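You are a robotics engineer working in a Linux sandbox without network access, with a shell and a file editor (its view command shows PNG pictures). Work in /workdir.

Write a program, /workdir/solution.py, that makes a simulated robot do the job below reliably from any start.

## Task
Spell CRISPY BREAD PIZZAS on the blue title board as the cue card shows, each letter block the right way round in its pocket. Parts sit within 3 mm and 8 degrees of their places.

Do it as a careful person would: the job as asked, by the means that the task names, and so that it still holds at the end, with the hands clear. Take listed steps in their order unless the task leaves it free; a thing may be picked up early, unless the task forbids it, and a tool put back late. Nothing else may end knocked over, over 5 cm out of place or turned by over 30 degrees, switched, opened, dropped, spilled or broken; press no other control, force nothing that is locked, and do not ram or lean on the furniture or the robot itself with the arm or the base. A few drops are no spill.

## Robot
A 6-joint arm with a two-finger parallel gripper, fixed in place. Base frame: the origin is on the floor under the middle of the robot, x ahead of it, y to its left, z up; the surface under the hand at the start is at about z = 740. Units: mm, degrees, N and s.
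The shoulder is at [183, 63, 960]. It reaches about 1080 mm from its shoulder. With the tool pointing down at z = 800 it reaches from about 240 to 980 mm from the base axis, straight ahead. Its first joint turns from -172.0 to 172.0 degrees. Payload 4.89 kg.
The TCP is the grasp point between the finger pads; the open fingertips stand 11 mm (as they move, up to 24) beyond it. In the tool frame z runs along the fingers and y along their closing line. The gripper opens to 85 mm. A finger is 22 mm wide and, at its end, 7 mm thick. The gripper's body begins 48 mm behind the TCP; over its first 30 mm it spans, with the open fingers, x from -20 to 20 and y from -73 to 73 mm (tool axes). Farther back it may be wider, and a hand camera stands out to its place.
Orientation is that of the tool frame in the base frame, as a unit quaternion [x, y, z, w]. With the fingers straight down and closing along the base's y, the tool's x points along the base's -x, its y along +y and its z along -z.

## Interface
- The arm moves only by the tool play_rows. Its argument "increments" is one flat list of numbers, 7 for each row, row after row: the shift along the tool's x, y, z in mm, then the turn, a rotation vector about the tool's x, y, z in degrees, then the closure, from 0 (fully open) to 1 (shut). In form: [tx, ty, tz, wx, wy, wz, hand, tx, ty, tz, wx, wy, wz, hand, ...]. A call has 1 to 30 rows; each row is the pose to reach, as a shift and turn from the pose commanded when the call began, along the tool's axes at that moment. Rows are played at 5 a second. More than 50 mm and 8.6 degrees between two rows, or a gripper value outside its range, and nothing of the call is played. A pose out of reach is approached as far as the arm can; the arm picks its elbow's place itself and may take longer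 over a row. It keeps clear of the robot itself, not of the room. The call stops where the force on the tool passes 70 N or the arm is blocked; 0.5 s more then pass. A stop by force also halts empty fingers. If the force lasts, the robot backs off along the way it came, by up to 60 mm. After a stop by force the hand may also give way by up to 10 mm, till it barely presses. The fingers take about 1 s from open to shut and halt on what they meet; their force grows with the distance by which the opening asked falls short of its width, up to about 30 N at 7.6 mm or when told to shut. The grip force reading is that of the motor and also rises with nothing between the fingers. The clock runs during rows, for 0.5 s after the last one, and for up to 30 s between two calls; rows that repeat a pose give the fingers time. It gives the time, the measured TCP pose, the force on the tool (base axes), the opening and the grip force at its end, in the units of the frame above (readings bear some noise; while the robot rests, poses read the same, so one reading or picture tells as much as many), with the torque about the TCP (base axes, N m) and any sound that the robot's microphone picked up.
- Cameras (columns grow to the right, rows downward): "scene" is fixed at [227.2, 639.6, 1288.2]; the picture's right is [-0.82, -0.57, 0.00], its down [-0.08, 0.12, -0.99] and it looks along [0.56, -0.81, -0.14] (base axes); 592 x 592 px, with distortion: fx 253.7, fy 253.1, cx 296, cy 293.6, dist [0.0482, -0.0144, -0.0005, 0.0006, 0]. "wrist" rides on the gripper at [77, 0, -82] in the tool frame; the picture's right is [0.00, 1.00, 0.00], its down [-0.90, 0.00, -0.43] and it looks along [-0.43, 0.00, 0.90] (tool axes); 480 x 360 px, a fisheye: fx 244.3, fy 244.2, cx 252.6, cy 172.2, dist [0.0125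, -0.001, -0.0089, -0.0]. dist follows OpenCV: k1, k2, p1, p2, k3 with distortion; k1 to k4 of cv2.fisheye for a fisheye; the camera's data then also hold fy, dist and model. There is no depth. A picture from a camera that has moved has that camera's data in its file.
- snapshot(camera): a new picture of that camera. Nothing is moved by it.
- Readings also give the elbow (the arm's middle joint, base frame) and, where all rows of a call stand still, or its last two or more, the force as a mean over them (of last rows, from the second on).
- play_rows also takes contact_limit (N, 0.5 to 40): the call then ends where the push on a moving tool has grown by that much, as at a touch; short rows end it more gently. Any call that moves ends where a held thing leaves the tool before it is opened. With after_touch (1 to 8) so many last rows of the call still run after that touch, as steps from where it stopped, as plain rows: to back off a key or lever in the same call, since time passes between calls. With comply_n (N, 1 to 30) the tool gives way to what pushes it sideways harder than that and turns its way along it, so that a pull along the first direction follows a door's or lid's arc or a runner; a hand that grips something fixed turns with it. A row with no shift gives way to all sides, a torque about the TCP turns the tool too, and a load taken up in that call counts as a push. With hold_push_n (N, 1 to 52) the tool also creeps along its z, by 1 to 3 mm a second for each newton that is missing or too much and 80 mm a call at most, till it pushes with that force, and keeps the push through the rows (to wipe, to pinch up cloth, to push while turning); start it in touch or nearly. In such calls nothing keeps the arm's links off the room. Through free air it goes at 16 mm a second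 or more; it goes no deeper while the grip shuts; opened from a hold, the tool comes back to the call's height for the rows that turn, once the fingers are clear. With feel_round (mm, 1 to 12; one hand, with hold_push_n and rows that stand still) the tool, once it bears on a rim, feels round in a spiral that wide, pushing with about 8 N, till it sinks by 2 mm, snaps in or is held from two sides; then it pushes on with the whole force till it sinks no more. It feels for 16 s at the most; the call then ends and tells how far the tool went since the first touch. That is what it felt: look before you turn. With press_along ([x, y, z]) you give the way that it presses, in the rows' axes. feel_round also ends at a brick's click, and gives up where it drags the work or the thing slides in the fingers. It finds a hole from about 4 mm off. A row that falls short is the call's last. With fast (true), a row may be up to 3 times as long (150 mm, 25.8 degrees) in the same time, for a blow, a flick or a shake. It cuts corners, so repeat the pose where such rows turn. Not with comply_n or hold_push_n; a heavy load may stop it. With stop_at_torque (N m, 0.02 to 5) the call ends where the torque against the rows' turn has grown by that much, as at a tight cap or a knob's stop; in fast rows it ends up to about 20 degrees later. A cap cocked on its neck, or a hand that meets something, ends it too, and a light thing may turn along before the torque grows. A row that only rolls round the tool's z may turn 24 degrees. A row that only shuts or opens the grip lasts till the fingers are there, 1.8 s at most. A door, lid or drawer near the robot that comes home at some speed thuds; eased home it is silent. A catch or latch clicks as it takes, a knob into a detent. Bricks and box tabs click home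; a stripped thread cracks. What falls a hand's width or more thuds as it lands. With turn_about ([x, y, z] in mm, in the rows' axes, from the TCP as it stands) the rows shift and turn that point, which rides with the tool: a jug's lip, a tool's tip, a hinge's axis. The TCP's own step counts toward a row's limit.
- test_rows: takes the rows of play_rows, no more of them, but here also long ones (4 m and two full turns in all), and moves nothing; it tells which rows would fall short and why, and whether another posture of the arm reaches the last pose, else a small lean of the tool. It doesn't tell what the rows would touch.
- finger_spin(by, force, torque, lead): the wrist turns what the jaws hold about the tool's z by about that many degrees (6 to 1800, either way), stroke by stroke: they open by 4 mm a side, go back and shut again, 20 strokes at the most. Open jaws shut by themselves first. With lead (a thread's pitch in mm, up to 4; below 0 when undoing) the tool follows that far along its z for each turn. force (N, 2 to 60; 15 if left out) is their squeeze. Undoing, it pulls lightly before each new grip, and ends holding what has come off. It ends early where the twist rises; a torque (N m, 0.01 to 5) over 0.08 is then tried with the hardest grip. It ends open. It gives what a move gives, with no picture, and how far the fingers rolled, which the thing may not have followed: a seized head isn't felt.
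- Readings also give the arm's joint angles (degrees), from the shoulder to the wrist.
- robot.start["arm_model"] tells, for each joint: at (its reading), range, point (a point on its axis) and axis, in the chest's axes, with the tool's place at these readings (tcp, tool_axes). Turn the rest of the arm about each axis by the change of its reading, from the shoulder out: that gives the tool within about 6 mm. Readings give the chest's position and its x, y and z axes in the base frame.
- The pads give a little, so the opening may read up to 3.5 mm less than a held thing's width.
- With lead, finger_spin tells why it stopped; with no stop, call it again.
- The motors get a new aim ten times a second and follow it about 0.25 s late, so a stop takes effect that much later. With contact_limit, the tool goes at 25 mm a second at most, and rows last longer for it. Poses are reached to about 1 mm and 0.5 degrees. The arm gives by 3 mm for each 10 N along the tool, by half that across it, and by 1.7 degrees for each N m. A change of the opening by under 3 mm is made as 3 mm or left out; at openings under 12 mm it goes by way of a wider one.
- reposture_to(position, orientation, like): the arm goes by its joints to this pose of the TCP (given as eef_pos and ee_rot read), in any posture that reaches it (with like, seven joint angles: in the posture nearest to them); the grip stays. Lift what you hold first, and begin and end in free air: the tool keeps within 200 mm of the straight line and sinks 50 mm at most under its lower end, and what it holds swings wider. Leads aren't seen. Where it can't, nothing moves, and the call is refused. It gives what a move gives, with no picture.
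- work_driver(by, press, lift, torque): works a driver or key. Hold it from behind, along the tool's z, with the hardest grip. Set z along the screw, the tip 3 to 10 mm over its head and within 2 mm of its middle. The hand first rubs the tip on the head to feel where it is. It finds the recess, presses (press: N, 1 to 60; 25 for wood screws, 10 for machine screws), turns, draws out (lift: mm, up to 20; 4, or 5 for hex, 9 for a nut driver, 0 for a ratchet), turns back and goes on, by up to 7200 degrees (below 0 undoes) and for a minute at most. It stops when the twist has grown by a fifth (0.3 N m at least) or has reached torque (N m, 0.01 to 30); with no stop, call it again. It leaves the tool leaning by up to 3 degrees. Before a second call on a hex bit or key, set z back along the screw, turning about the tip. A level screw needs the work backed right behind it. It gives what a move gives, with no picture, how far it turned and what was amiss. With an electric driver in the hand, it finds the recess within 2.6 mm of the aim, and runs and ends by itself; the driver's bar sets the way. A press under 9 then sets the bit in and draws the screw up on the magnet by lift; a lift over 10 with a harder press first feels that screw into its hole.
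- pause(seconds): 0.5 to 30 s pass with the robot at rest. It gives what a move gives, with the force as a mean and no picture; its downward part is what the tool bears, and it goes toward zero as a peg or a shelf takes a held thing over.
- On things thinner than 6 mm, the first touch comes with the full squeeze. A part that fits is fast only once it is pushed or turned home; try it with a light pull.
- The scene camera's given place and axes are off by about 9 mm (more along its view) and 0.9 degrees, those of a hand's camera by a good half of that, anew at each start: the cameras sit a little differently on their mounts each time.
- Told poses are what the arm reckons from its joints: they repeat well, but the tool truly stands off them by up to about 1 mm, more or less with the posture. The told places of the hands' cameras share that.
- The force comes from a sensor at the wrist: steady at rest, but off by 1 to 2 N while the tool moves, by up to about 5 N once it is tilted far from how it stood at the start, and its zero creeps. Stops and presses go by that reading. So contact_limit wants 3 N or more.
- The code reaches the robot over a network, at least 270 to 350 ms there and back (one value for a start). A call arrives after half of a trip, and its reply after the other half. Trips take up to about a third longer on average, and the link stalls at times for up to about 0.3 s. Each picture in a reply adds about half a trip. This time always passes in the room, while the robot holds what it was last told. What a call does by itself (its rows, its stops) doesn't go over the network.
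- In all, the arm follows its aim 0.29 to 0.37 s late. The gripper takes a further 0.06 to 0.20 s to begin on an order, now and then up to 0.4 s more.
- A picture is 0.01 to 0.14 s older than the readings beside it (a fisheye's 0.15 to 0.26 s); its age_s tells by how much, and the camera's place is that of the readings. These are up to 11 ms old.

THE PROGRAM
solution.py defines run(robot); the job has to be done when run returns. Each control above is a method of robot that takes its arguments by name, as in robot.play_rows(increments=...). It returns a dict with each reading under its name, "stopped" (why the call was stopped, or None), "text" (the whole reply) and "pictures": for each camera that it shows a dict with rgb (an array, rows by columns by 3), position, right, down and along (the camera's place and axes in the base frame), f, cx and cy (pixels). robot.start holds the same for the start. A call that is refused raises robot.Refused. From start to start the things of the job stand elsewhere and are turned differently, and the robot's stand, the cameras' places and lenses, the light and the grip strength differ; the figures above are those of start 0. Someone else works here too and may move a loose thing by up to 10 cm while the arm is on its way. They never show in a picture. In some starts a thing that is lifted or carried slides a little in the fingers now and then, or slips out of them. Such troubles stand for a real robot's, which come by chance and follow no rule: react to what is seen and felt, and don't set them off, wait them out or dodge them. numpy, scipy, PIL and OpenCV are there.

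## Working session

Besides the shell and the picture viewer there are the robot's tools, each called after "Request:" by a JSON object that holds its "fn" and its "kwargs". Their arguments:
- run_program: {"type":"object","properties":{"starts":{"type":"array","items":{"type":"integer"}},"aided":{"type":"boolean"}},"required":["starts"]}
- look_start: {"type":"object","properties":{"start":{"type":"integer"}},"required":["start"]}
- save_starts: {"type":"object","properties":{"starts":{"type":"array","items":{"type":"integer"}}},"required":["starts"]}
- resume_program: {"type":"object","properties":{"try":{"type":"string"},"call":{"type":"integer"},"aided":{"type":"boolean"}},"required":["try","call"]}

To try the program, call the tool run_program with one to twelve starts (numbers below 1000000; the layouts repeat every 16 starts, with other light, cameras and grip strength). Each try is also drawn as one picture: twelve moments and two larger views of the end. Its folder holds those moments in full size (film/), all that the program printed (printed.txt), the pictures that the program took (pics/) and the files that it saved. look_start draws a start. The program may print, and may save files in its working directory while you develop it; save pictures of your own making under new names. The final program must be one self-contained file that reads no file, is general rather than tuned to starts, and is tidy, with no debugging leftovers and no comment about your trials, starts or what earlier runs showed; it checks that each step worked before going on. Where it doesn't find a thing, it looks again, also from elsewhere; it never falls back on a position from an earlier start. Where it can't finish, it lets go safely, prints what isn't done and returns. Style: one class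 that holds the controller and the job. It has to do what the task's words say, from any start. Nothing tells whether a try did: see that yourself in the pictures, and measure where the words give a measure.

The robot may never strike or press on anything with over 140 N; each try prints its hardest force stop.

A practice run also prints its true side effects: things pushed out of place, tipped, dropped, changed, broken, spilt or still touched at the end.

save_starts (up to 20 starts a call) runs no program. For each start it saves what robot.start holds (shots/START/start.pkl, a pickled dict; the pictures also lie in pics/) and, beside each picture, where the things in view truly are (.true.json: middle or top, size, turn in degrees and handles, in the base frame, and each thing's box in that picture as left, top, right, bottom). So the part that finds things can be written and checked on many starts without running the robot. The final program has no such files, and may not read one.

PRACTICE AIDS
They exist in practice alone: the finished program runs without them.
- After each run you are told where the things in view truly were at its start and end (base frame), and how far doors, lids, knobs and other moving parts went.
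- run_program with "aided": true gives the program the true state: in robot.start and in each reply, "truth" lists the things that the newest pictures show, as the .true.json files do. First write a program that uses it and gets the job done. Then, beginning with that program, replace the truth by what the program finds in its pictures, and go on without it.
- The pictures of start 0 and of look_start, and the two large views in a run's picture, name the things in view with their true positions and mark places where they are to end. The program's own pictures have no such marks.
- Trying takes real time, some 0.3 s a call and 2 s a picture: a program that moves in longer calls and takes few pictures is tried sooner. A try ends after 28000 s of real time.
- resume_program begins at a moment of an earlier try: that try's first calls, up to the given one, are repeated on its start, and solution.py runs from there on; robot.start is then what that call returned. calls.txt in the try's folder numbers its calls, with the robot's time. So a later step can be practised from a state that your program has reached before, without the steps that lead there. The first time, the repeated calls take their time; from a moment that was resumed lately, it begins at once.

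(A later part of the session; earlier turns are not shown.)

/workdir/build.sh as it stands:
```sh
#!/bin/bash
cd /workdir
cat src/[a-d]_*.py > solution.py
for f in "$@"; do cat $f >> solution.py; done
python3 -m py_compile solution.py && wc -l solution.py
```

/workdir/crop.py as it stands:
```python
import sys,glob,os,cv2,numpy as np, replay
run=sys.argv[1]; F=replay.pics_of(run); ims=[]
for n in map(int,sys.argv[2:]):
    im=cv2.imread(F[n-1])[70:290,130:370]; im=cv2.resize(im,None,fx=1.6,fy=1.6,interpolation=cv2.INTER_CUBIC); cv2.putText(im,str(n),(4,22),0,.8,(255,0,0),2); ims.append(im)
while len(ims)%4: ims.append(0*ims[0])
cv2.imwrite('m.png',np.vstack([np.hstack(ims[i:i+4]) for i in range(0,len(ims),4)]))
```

```bash
cd /workdir && cat src/d_job.py
```

```text
    # ---------------------------------------------------------------- getting ready

    def find_board(self):
        """Look for the board where it last was, then all over the table; the picture that shows it."""
        lookouts = [((x, y), OVERVIEW) for x, y in ((600, 0), (550, -320), (550, 320), (420, 0), (720, -150))]
        if self.board is not None:
            lookouts.insert(0, (self.board[:2, 3], SEARCH_LOOK))
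        for point, height in lookouts:
            self.go_look(point, height, 0)
            view = self.look()
            self.black_out(view)
            fit = self.search_board(view)
            if fit is not None:
                self.put_board(fit[0])
                return view
        raise RuntimeError("the title board is not in sight")

    def go_overview(self, yaw=0, aside=0):
        x, y = self.board[:2, 3]
        self.go_look((min(x - 60, 700), y + aside), OVERVIEW, yaw)

    def find_card(self):
        """Find the cue card, which the hand has to keep clear of."""
        for yaw in (0, 25, -25):
            self.go_overview(yaw)
            if self.fit_card(self.look()):
                return

    def view_board(self, offset, height, yaw):
        """A picture of the board with the edges found in it, or None."""
        self.go_look(self.board[:2, 3] + offset, height, yaw)
        view = self.look()
        self.black_out(view)
        fit = self.search_board(view)
        if fit is None:
            return None
        self.put_board(fit[0])
        return view, fit[1]

    def adjust_mount(self, shots):
        """Solve for the camera's mount and the board's pose; False if the pictures disagree."""
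        def board(x):
            return pose([x[6], x[7], self.top], UP * x[8])

        def misfits(x):
            return [self.misfit(view, board(x), seen, view.told @ pose(x[:3], x[3:6]))[seen.fits]
                    for view, seen in shots]

        if None in shots:
            return False
        start = np.r_[between(np.eye(4), self.mount), self.board[:2, 3], heading(self.board[:3, 0])]
        x = least_squares(lambda x: np.concatenate(misfits(x) + [x[:3] / 20, x[3:6] / 2]), start,
                          loss="soft_l1", f_scale=0.3).x
        if max(np.median(np.abs(errors)) for errors in misfits(x)) > 0.8:
            return False
        self.mount, self.board = pose(x[:3], x[3:6]), board(x)
        return True

    def touch_board(self):
        """Feel the height of the board's face beside its short row of pockets."""
        gap = 2 * BLOCK_HALF[0]
        spots = [apply(self.board, (side * (BOARD_HALF[0] - 18), ROW_Y[1], 0)) for side in (-1, 1)]
        for spot, turn in product(sorted(spots, key=norm), (0, 180)):
            tool = pointing_down(spot + UP * np.interp(gap, *TIP_AT_GAP), heading(self.board[:3, 0]) + turn)
            tool = self.leaned(raised(tool, PASS), spot + UP * PASS)
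            if self.reaches(tool) and self.clearance(raised(tool, 12 - PASS), gap) > 5:
                self.travel(tool, gap)
                touched = self.descend(raised(tool, -PASS - 12), TOUCH) is not None
                if touched:
                    self.top = self.hand(self.tool(), gap)[:, 2].min()
                self.rise()
                return touched
        return False

    def calibrate(self):
        """Find how the camera sits on the hand from pictures of the board and a touch on it."""
        for _ in range(4):
            top = self.top
            shots = [self.view_board(*view) for view in CALIBRATION_VIEWS[:-1]]
            if (self.adjust_mount(shots) and self.touch_board()
                    and self.adjust_mount(shots + [self.view_board(*CALIBRATION_VIEWS[-1])])):
                return
            self.top = top
            self.find_board()
        raise RuntimeError("the camera could not be calibrated on the board")

    # ------------------------------------------------------------------ finding blocks

    def missing(self):
        """How many of the blocks that are still needed have no known place."""
        known = Counter(block.letter for block in self.blocks + [self.held] if block)
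        needed = Counter(POCKETS[i][0] for i in self.open_pockets())
        return max(0, sum((needed - known).values()) - known[None])

    def search_places(self):
        """Places and camera directions from which to look for missing blocks, the likeliest first."""
        if self.lost is not None:
            facing = self.facing()
            yield from ((self.lost, facing + turn) for turn in (0, 120, -120))
            yield self.board[:3, 3], 0
        for yaw, aside in ((0, 0), (-40, -200), (40, 200)):
            self.go_overview(yaw, aside)
            if not aside:
                self.fit_card(self.look())
            self.observe()
            leads = np.float32((self.chart == LEAD) & self.over_table())
            for _ in range(10):
                if leads.sum() < 2:
                    break
                point = self.cells.reshape(-1, 3)[cv2.GaussianBlur(leads, (0, 0), 9).argmax()]
                leads[apart(self.cells, point) < 110] = 0
                yield point, yaw
            if not aside:
                yield self.board[:3, 3], 0
            if not aside and self.lost is not None:
                table = self.cells[self.over_table()]
                for angle in np.radians(range(0, 360, 60)) if len(table) else ():
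                    wanted = self.lost + 150 * np.array([np.cos(angle), np.sin(angle), 0])
                    yield table[apart(table, wanted).argmin()], 0

    def search(self):
        """Look round until every block that is still needed has been seen."""
        views = []
        for count, (point, yaw) in enumerate(self.search_places(), 1):
            try:
                self.go_look(point, SEARCH_LOOK - 30 * (self.lost is not None), yaw)
            except RuntimeError:
                self.rise()
                continue
            views.append(self.observe(tipped_near=point))
            # A lost block's letter is sought from three sides before it is taken to be hidden.
            while count >= 3 and views and self.lost is not None and self.missing():
                view = views.pop()
                self.note_blank(view, view.tool[:3, 3], 130)
            if not self.missing():
                return True
        return False

    def look_closely(self, block, yaw):
        """The block as a close look shows it, or None if it is no longer loose at that place."""
        middle = block.pose[:3, 3]
        for turn in (0, 60, -60):
            self.go_look(middle, CLOSE_LOOK, yaw + turn, AROUND)
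            view = self.observe(tipped_near=middle)
            for seen in view.loose:
                if self.overlaps(seen, [block]):
                    return seen
            blank = self.note_blank(view, middle, 20) if block.letter is None else None
            if blank is not None:
                return blank
            if all(known is not block for known in self.blocks):
                break
        self.blocks = [known for known in self.blocks if known is not block]
        self.lost = middle
        return None

    # ------------------------------------------------------------------ planning grips

    def insertion(self, grip, index):
        """The tool pose that seats a block held by grip, or None if there is no room or reach."""
        seat = self.seat(index)
        if any(box_distance(lattice(seat), b.pose, BLOCK_HALF).min() < 1 for b in self.blocks
               if apart(b.pose[:3, 3], seat[:3, 3]) > 6):
            return None
        hover = raised(seat, POCKET_DEPTH + CARRY)
        tool = self.leaned(hover @ inv(grip), apply(hover, -UP * BLOCK_HALF[2]), 24)
        if not self.reaches(tool) or abs(grip[1, 1]) < 0.9:
            return None
        tool = raised(tool, self.top - POCKET_DEPTH - underside(tool @ grip))
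        return tool if self.clearance(raised(tool, 2.5), SNUG) > 0 else None

    def resting_place(self, grip, spots, max_turn=180, slack=0.0):
        """The pose in which a block held by grip can be put on the table, face up if possible."""
        closing = inv(grip)[:3, 1]
        axis = np.eye(3)[np.abs(closing).argmax()]
        for turn in (angle for angle in (0, 90, -90, 180) if abs(angle) <= max_turn):
            lying = pose(turn=axis * turn)
            if tilt(-(lying @ inv(grip))[:3, 2]) > MAX_TILT + 2 * slack:
                continue
            for spot, yaw in product(spots, sorted(range(-180, 180, 30), key=abs)):
                rest = pose([*spot[:2], self.table - underside(lying)],
                            UP * (heading(self.board[:3, 0]) + yaw)) @ lying
                tool = rest @ inv(grip)
                if (self.reaches(tool, slack - 6) and self.reaches(self.lifted(tool, grip=grip), slack)
                        and self.clearance(tool, AROUND, target=SimpleNamespace(pose=rest)) > 1 - slack):
                    return rest
        return None

    def grips(self, block):
        """Every way to come at a block from above, the most upright and deepest first."""
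        stances = [(0, block.pose)]
        if 5 < tilt(block.pose[:3, 2]) < 35:
            stances.append((12, frame(block.pose[:3, 3], block.pose[:3, 0], UP)))
        options = []
        for (cost, stance), side, pitch in product(stances, (180, 0, 90, 270), range(-180, 180, 5)):
            hand = pose(turn=UP * side) @ pose(turn=(0, 180 + pitch, 0))
            axes = (stance @ hand)[:3, :3]
            if tilt(-axes[:, 2]) > MAX_TILT or abs(axes[2, 1]) > 0.6:
                continue
            for depth, gap in product((0.5, -1.5, -3.5, -5.5), (AROUND, SNUG)):
                place = hand @ pose(UP * (depth - np.interp(2 * BLOCK_HALF[0], *TIP_AT_GAP)))
                options.append(SimpleNamespace(
                    tool=stance @ place, grip=inv(place), gap=gap, side=side, pitch=abs(pitch),
                    cost=cost + 0.6 * tilt(-axes[:, 2]) + 0.5 * abs(pitch) - 3 * depth + AROUND - gap))
        return sorted(options, key=lambda option: option.cost)

    def plan_grip(self, block):
        """The best grip on a block: one that can seat it, else one that can lay it out better."""
        pockets = self.open_pockets(block.letter) if block.letter else []
        spots = self.free_spots(block.pose[:3, 3])
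        options = [option for option in self.grips(block)
                   if not any(is_near(option.tool, failed, 6, 12) for failed in self.failed_grips)]
        for option in options:
            option.room = None
        for margin, max_turn in [*product((2.0, 0.3), (None, 0, 90)), *product((0.3, -2.5), (0, 90, 180))]:
            for option in options:
                if max_turn is None and (option.side % 180 or option.pitch > 20):
                    continue
                if option.pitch > (max_turn or 0) + MAX_TILT:
                    continue
                if option.room is None:
                    reached = self.reaches(option.tool) and self.reaches(self.lifted(option.tool), 2)
                    option.room = self.clearance(option.tool, option.gap, target=block) if reached else -99
                if option.room < margin:
                    continue
                if (any(self.insertion(option.grip, i) is not None for i in pockets) if max_turn is None
                        else self.resting_place(option.grip, spots, max_turn) is not None):
                    return option
        return None

    # ------------------------------------------------------------------- moving blocks

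    def pick(self, block, plan):
        """Look at a block closely, grip it and lift it."""
        block = self.look_closely(block, self.facing(plan.tool) if plan else 0)
        if block is None or not (self.is_stray(block) or self.open_pockets(block.letter)):
            return
        plan = self.plan_grip(block)
        if plan is None:
            self.boxed_in.append(block)
            return
        if plan.gap != self.gap:
            self.set_gap(plan.gap)
        early = self.descend(plan.tool, TOUCH)
        if early is None or early < 3:
            self.set_gap(SQUEEZE)
            if abs(self.reading["finger_gap"] - 2 * BLOCK_HALF[0]) < 3.5:
                self.blocks = [known for known in self.blocks if known is not block]
                grip = inv(self.tool()) @ plan.tool @ plan.grip
                self.held = SimpleNamespace(letter=block.letter, pose=pose(grip[:3, 3] * (1, 0, 1)))
                self.held.pose[:3, :3] = plan.grip[:3, :3]
                return self.rise()
            self.set_gap(plan.gap)
        self.failed_grips.append(plan.tool)
        raise RuntimeError(f"the grip on block {block.letter} failed")

    def release(self, gap):
        """Open the fingers and lift them clear; the block is noted where it was let go."""
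        block = SimpleNamespace(letter=self.held.letter, pose=self.tool() @ self.held.pose)
        self.held = None
        self.blocks.append(block)
        self.set_gap(gap)
        self.rise()
        return block

    def choose_pocket(self):
        """An open pocket for the held block and the tool pose that seats it there."""
        for index in self.open_pockets(self.held.letter) if self.held.letter else ():
            tool = self.insertion(self.held.pose, index)
            if tool is not None:
                return index, tool
        return None, None

    def hover(self):
        """Hold the block over its pocket until pictures confirm both; None if that cannot be."""
        board_stands = False
        for _ in range(5):
            index, tool = self.choose_pocket()
            if index is None:
                break
            self.travel(raised(tool, POCKET_DEPTH + CARRY))
            view = self.observe()
            if not (view.shows_board or board_stands):
                before = self.board
                self.find_board()
                board_stands = is_near(before, self.board, 4, 2)
            elif not view.shows_held:
                break
            else:
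                index, aimed = self.choose_pocket()
                if index is not None and is_near(tool, aimed, 8, 6):
                    return index, self.pocket_shift(view, index) @ aimed
        return None, None

    def pocket_shift(self, view, index):
        """The small shift of a pocket that a picture shows, as after a nudge of the board."""
        shift = (self.seat(index, view.board) - self.seat(index))[:3, 3] * (1, 1, 0)
        return pose(shift * np.interp(norm(shift), (0.5, 1.0, 2.0, 4.0), (0.0, 0.9, 0.9, 0.5)))

    def deliver(self):
        """Seat the held block in its pocket, or else lay it out on the table for a new grip."""
        for _ in range(3):
            index, tool = self.hover()
            if index is None:
                return self.set_down()
            if self.insert(tool):
                self.release(SNUG)
                if index not in self.observe(tipped_near=tool[:3, 3]).seated:
                    self.check_pocket(index)
                return
            self.rise()
            self.find_board()
        self.set_down()
        raise RuntimeError("a block would not go into its pocket")

    def insert(self, tool):
        """Lower the held block into a pocket, feeling for it if it meets the rim; True if it sank in."""
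        def depth():
            return self.top - underside(self.tool() @ self.held.pose)

        self.descend(raised(tool @ pose([-SLANT_BIAS, 0, 0]), -2.5), SEAT_PUSH)
        if -3 < depth() < POCKET_DEPTH - 2:
            self.feel_round()
        return depth() > POCKET_DEPTH / 2

    def set_down(self):
        """Put the held block on a free spot of the table."""
        for _ in range(4):
            rest = self.resting_place(self.held.pose, self.free_spots(self.aim[:3, 3]), slack=2.0)
            if rest is None:
                break
            before = rest @ inv(self.held.pose)
            self.travel(self.lifted(before))
            self.observe()
            tool = rest @ inv(self.held.pose)
            if not is_near(before, tool, 8, 6) or self.clearance(self.lifted(tool, -30), AROUND) < 0:
                continue
            height = self.descend(raised(tool, -10), TOUCH)
            if height is not None and height < 22:
                self.release(AROUND)
                return
            self.rise()
            self.chart[apart(self.cells, rest[:3, 3]) < 30] = COVERED
        raise RuntimeError("there is no place to put a block down")

    def check_pocket(self, index):
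        """Look closely at a pocket; the pockets that the picture shows rightly filled."""
        middle = self.seat(index)[:3, 3]
        for turn in (0, 90):
            self.go_look(middle, CLOSE_LOOK, heading(self.board[:3, 0]) + 180 + turn)
            self.filled.discard(index)
            view = self.observe(tipped_near=middle)
            if not view.shows_board:
                self.find_board()
            elif index in view.seated:
                return view.seated
            middle = self.seat(index)[:3, 3]
        self.lost = middle
        return set()

    # ------------------------------------------------------------------------- the job

    def is_stray(self, block):
        """Whether a block has to be moved whatever its letter: it hides it or lies on the board."""
        return block.letter is None or self.on_board(block)

    def next_block(self):
        """The block to move next and a grip for it: strays first, then the title in reading order."""
        needed = [POCKETS[i][0] for i in self.open_pockets()]
        strays = [b for b in self.blocks if self.is_stray(b)]
        wanted = sorted((b for b in self.blocks if b.letter in needed),
                        key=lambda b: (needed.index(b.letter), apart(b.pose[:3, 3], self.aim[:3, 3])))
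        for block in strays + wanted:
            plan = self.plan_grip(block)
            if plan is not None or not self.overlaps(block, self.boxed_in):
                return block, plan
        return None, None

    def inspect(self):
        """Look at every pocket once more; True if the whole title stands."""
        unchecked = set(self.filled)
        while unchecked:
            index = min(unchecked)
            unchecked -= self.check_pocket(index) | {index}
        return not self.open_pockets()

    def spell(self):
        """Take one step after another until the title stands, recovering from setbacks."""
        setbacks = given_up = 0
        for _ in range(MAX_STEPS):
            try:
                if self.held:
                    self.deliver()
                    continue
                if self.missing() > given_up and not self.search():
                    given_up = self.missing()
                block, plan = self.next_block()
                if block is not None:
                    self.pick(block, plan)
                elif not self.open_pockets():
                    if self.inspect():
                        return
                else:
                    setbacks += MAX_SETBACKS // 3
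                    given_up, self.failed_grips, self.boxed_in, self.blocks = 0, [], [], []
            except (RuntimeError, self.robot.Refused) as setback:
                print("Setback:", setback)
                setbacks += 1
                self.back_off()
            if setbacks >= MAX_SETBACKS:
                return

    def back_off(self):
        """Get the hand clear after a setback."""
        try:
            self.rise()
        except (RuntimeError, self.robot.Refused) as setback:
            print("Setback:", setback)

    def let_go(self):
        """Put down a block that is still held, on a free spot or else right below."""
        try:
            self.set_down()
        except RuntimeError:
            if self.held:
                self.descend(raised(self.aim, self.table - underside(self.aim @ self.held.pose) - 3), TOUCH)
                self.release(SNUG)

    def run(self):
        try:
            self.balance(self.find_board())
            self.find_card()
            self.calibrate()
            self.spell()
        except (RuntimeError, self.robot.Refused) as trouble:
            print("Stopped:", trouble)
        try:
            if self.held:
                self.let_go()
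            self.rise()
            if self.board is not None:
                self.go_overview()
        except (RuntimeError, self.robot.Refused) as trouble:
            print("Could not park the arm:", trouble)
        empty = [f"{POCKETS[i][0]} (pocket {i + 1})" for i in self.open_pockets()]
        print("Not done: " + ", ".join(empty) if empty else "The title is laid.")


def run(robot):
    Speller(robot).run()
```

```bash
cd /workdir && ls runs/019_start207 && grep -n -i -B14 -A14 "grip on block A failed" runs/019_start207/log.txt | cut -c1-220 | head -80
```

```text
calls.txt
film
film.png
log.txt
pics
printed.txt
rec.pkl
solution.py
106-   look_closely -> E:P([975.6  92.6 752.9] y169.5 t0.0) 
107-   plan_grip -> grip(side 180 pitch 5 gap 44 z 23.0 room 9.1) 
108-   descend -> None err [ 0.4  0.4 -0.2] F [-0.2, 0.4, -0.1]
109- > deliver ()
110-   observe -> view(board=True held=True seated=[2, 3, 4] loose=) pic 37 call 122 held E [ 0.6  0.6  0.3  0.  -5.  -0.3] board P([ 899.  -176.8  761.9] y-86.3 t0.0)
111-   descend -> None err [-0.5  0.5  2.3] F [-0.9, 1.4, 3.5]
112-   release -> E:P([ 882.5 -176.5  764.8] y-86.6 t0.1) 
113-   observe -> view(board=True held=False seated=[2, 3, 4, 7, 8] loose=) pic 38 call 126 board P([ 899.  -176.8  761.9] y-86.3 t0.0)
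114- plan_grip -> grip(side 180 pitch 0 gap 44 z 23.0 room 10.1) 
115- > pick (A:P([ 846.1 -417.1  752.9] y-85.1 t0.0), grip(side 180 pitch 0 gap 44 z 23.0 room 10.1))
116-   observe -> view(board=False held=False seated=[] loose=ISPOAAZ) pic 39 call 128
117-   look_closely -> A:P([ 846.3 -416.3  752.9] y-85.6 t0.0) 
118-   plan_grip -> grip(side 180 pitch 0 gap 44 z 23.0 room 10.1) 
119-   descend -> None err [ 0.4 -0.5 -0.1] F [0.2, 0.3, 0.4]
120: ! pick RuntimeError('the grip on block A failed')
121- plan_grip -> grip(side 0 pitch 0 gap 44 z 23.0 room 10.1) 
122- > pick (A:P([ 846.3 -416.3  752.9] y-85.6 t0.0), grip(side 0 pitch 0 gap 44 z 23.0 room 10.1))
123-   observe -> view(board=False held=False seated=[] loose=AZPS) pic 40 call 135
124-   look_closely -> None 
125- plan_grip -> grip(side 180 pitch 0 gap 44 z 23.0 room 10.1) 
126- > pick (A:P([ 783.7 -449.1  752.9] y168.0 t0.0), grip(side 180 pitch 0 gap 44 z 23.0 room 10.1))
127-   observe -> view(board=False held=False seated=[] loose=ZPAAS) pic 41 call 137
128-   look_closely -> A:P([ 785.1 -449.5  752.9] y167.9 t0.0) 
129-   plan_grip -> grip(side 180 pitch 0 gap 44 z 23.0 room 10.1) 
130-   descend -> None err [ 0.3  0.3 -0.3] F [-0.4, 0.3, 0.2]
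131- > deliver ()
132-   observe -> view(board=True held=True seated=[3, 4, 5] loose=) pic 42 call 142 held A [ 0.5  0.5  0.1  0.  -0.  -0.3] board P([ 899.  -176.8  761.9] y-86.3 t0.0)
133-   descend -> 2.1 err [-0.1 -0.1  2.1] F [-0.2, 0.1, 0.9]
134-   release -> A:P([ 885.4 -215.   764.5] y-86.3 t0.1) 
```

```bash
cd /workdir && sed -n 1,60p src/b_vision.py; cp solution.py sol_019_dev.py; cp -r src src_bak_019; ./build.sh && python3 /tmp/unused.py; tail -5 solution.py
```

```text
    # ----------------------------------------------------------------------- pictures

    def look(self):
        """Take a wrist picture and sort its pixels by colour."""
        shot = self.robot.snapshot(camera="wrist")["pictures"]["wrist"]
        rgb = np.float32(shot["rgb"] * self.gains)
        red, green, blue = cv2.split(cv2.GaussianBlur(rgb, (0, 0), 0.6))
        tint = (blue - red) / (blue + red + 60)
        warm = (tint < -0.05) & (red > 0.3 * np.percentile(rgb.max(2), 90))
        colour = np.select([tint > 0.2, warm], [BLUE, WARM], UNKNOWN).astype(np.uint8)
        told = frame(shot["position"], shot["right"], shot["along"])
        return SimpleNamespace(
            rgb=rgb, tint=tint, colour=colour, redness=(red - 2 * green + blue) / (red + 50) * (red > blue),
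            told=told, camera=told @ self.mount, tool=self.tool(), dist=np.asarray(shot["dist"]),
            focal=np.array([shot["f"], shot["fy"]]), centre=np.array([shot["cx"], shot["cy"]]))

    def balance(self, view):
        """Take the colour cast out of later pictures, going by the table round the board."""
        px = self.project(view, self.cells[np.abs(self.board_distance(self.cells) - 80) < 60][None])
        rgb, tint = lookup(view.rgb, px)[0], lookup(view.tint, px)[0]
        rgb = rgb[(tint < 0) & (rgb.max(1) < 250)]
        if len(rgb) > 100:
            bright = rgb[rgb[:, 1] >= np.median(rgb[:, 1])]
            self.gains *= np.clip(WOOD / np.median(bright / bright[:, 1:2], 0), 0.85, 1.15)

    def observe(self, tipped_near=None):
        """Take a picture and learn from it about the held block, the board, the table and the blocks.

        Blocks that do not lie face up are read only round the point tipped_near."""
        view = self.look()
        view.shows_held = self.held is not None and self.measure_held(view)
        self.black_out(view)
        view.board = self.track_board(view) if self.board_distance(view.tool[:3, 3]) < 50 else None
        view.shows_board = view.board is not None
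        self.note_ground(view)
        self.note_blocks(view, tipped_near)
        return view

    def black_out(self, view):
        """Remove the held block and the cue card's panel from a picture."""
        shapes = [self.silhouette(view, view.tool @ self.held.pose)] if self.held else []
        if self.card is not None:
            angle = np.linspace(0, 2 * np.pi, 80)
            ring = np.clip(1.5 * np.c_[np.cos(angle), np.sin(angle), 0 * angle], -1, 1)
            px = self.project(view, apply(self.card, ring * np.r_[CARD_PANEL_HALF + 6, 0]))
            shapes.append(px.round().astype(np.int32))
        for image, shape in product((view.rgb, view.redness, view.colour), shapes):
            cv2.fillPoly(image, [shape], 0)

    def silhouette(self, view, block_pose):
        px = self.project(view, lattice(block_pose, BLOCK_HALF + 1.0))
        return cv2.convexHull(px.round().astype(np.int32))

    @staticmethod
    def project(view, points, camera=None):
        """Pixels at which points of the base frame appear."""
        camera = view.camera if camera is None else camera
        local = (points - camera[:3, 3]) @ camera[:3, :3]
        angle = np.arctan2(np.hypot(local[..., 0], local[..., 1]), local[..., 2])[..., None]
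        limited = np.minimum(angle, 1.3)
1426 solution.py
unused def __init__
kw never read endpoint 201
unused name _ 227
kw never read interpolation 258
unused name _ 366
unused name _ 1053
unused name _ 1253
unused name _ 1278
unused name _ 1304
unused name _ 1366
kw never read keepdims 365
unused name _ 432
unused name _ 491
kw never read key 491
kw never read key 494
kw never read default 494
unused name _ 556
kw never read key 647
kw never read key 650
kw never read default 650
kw never read key 744
kw never read key 748
kw never read default 748
kw never read key 931
kw never read increments 954
kw never read hold_push_n 954
kw never read press_along 955
unused name _ 1083
kw never read key 1181
kw never read key 1348
kw never read keepdims 145
kw never read weights 204
unused name _ 483
unused name _ 489
unused name _ 489
kw never read key 529
kw never read reverse 529
kw never read key 541
kw never read key 780
kw never read increments 881
kw never read default 927
kw never read key 966
kw never read loss 1029
kw never read f_scale 1029
kw never read key 1039
kw never read key 1156
kw never read repeat 169
kw never read nan 190
kw never read args 540
kw never read loss 540
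112 []
        print("Not done: " + ", ".join(empty) if empty else "The title is laid.")


def run(robot):
    Speller(robot).run()
```

```bash
cd /workdir && python3 crop.py 019_start207 39 40 && sed -n 126,136p runs/019_start207/calls.txt | cut -c1-250
```

```text
126 259.6 s snapshot
127 262.6 s play_rows
128 262.9 s snapshot
129 267.2 s play_rows
130 268.8 s play_rows
131 270.6 s play_rows
132 272.0 s play_rows
133 277.2 s play_rows
134 279.2 s play_rows
135 279.6 s snapshot
136 283.2 s play_rows
```

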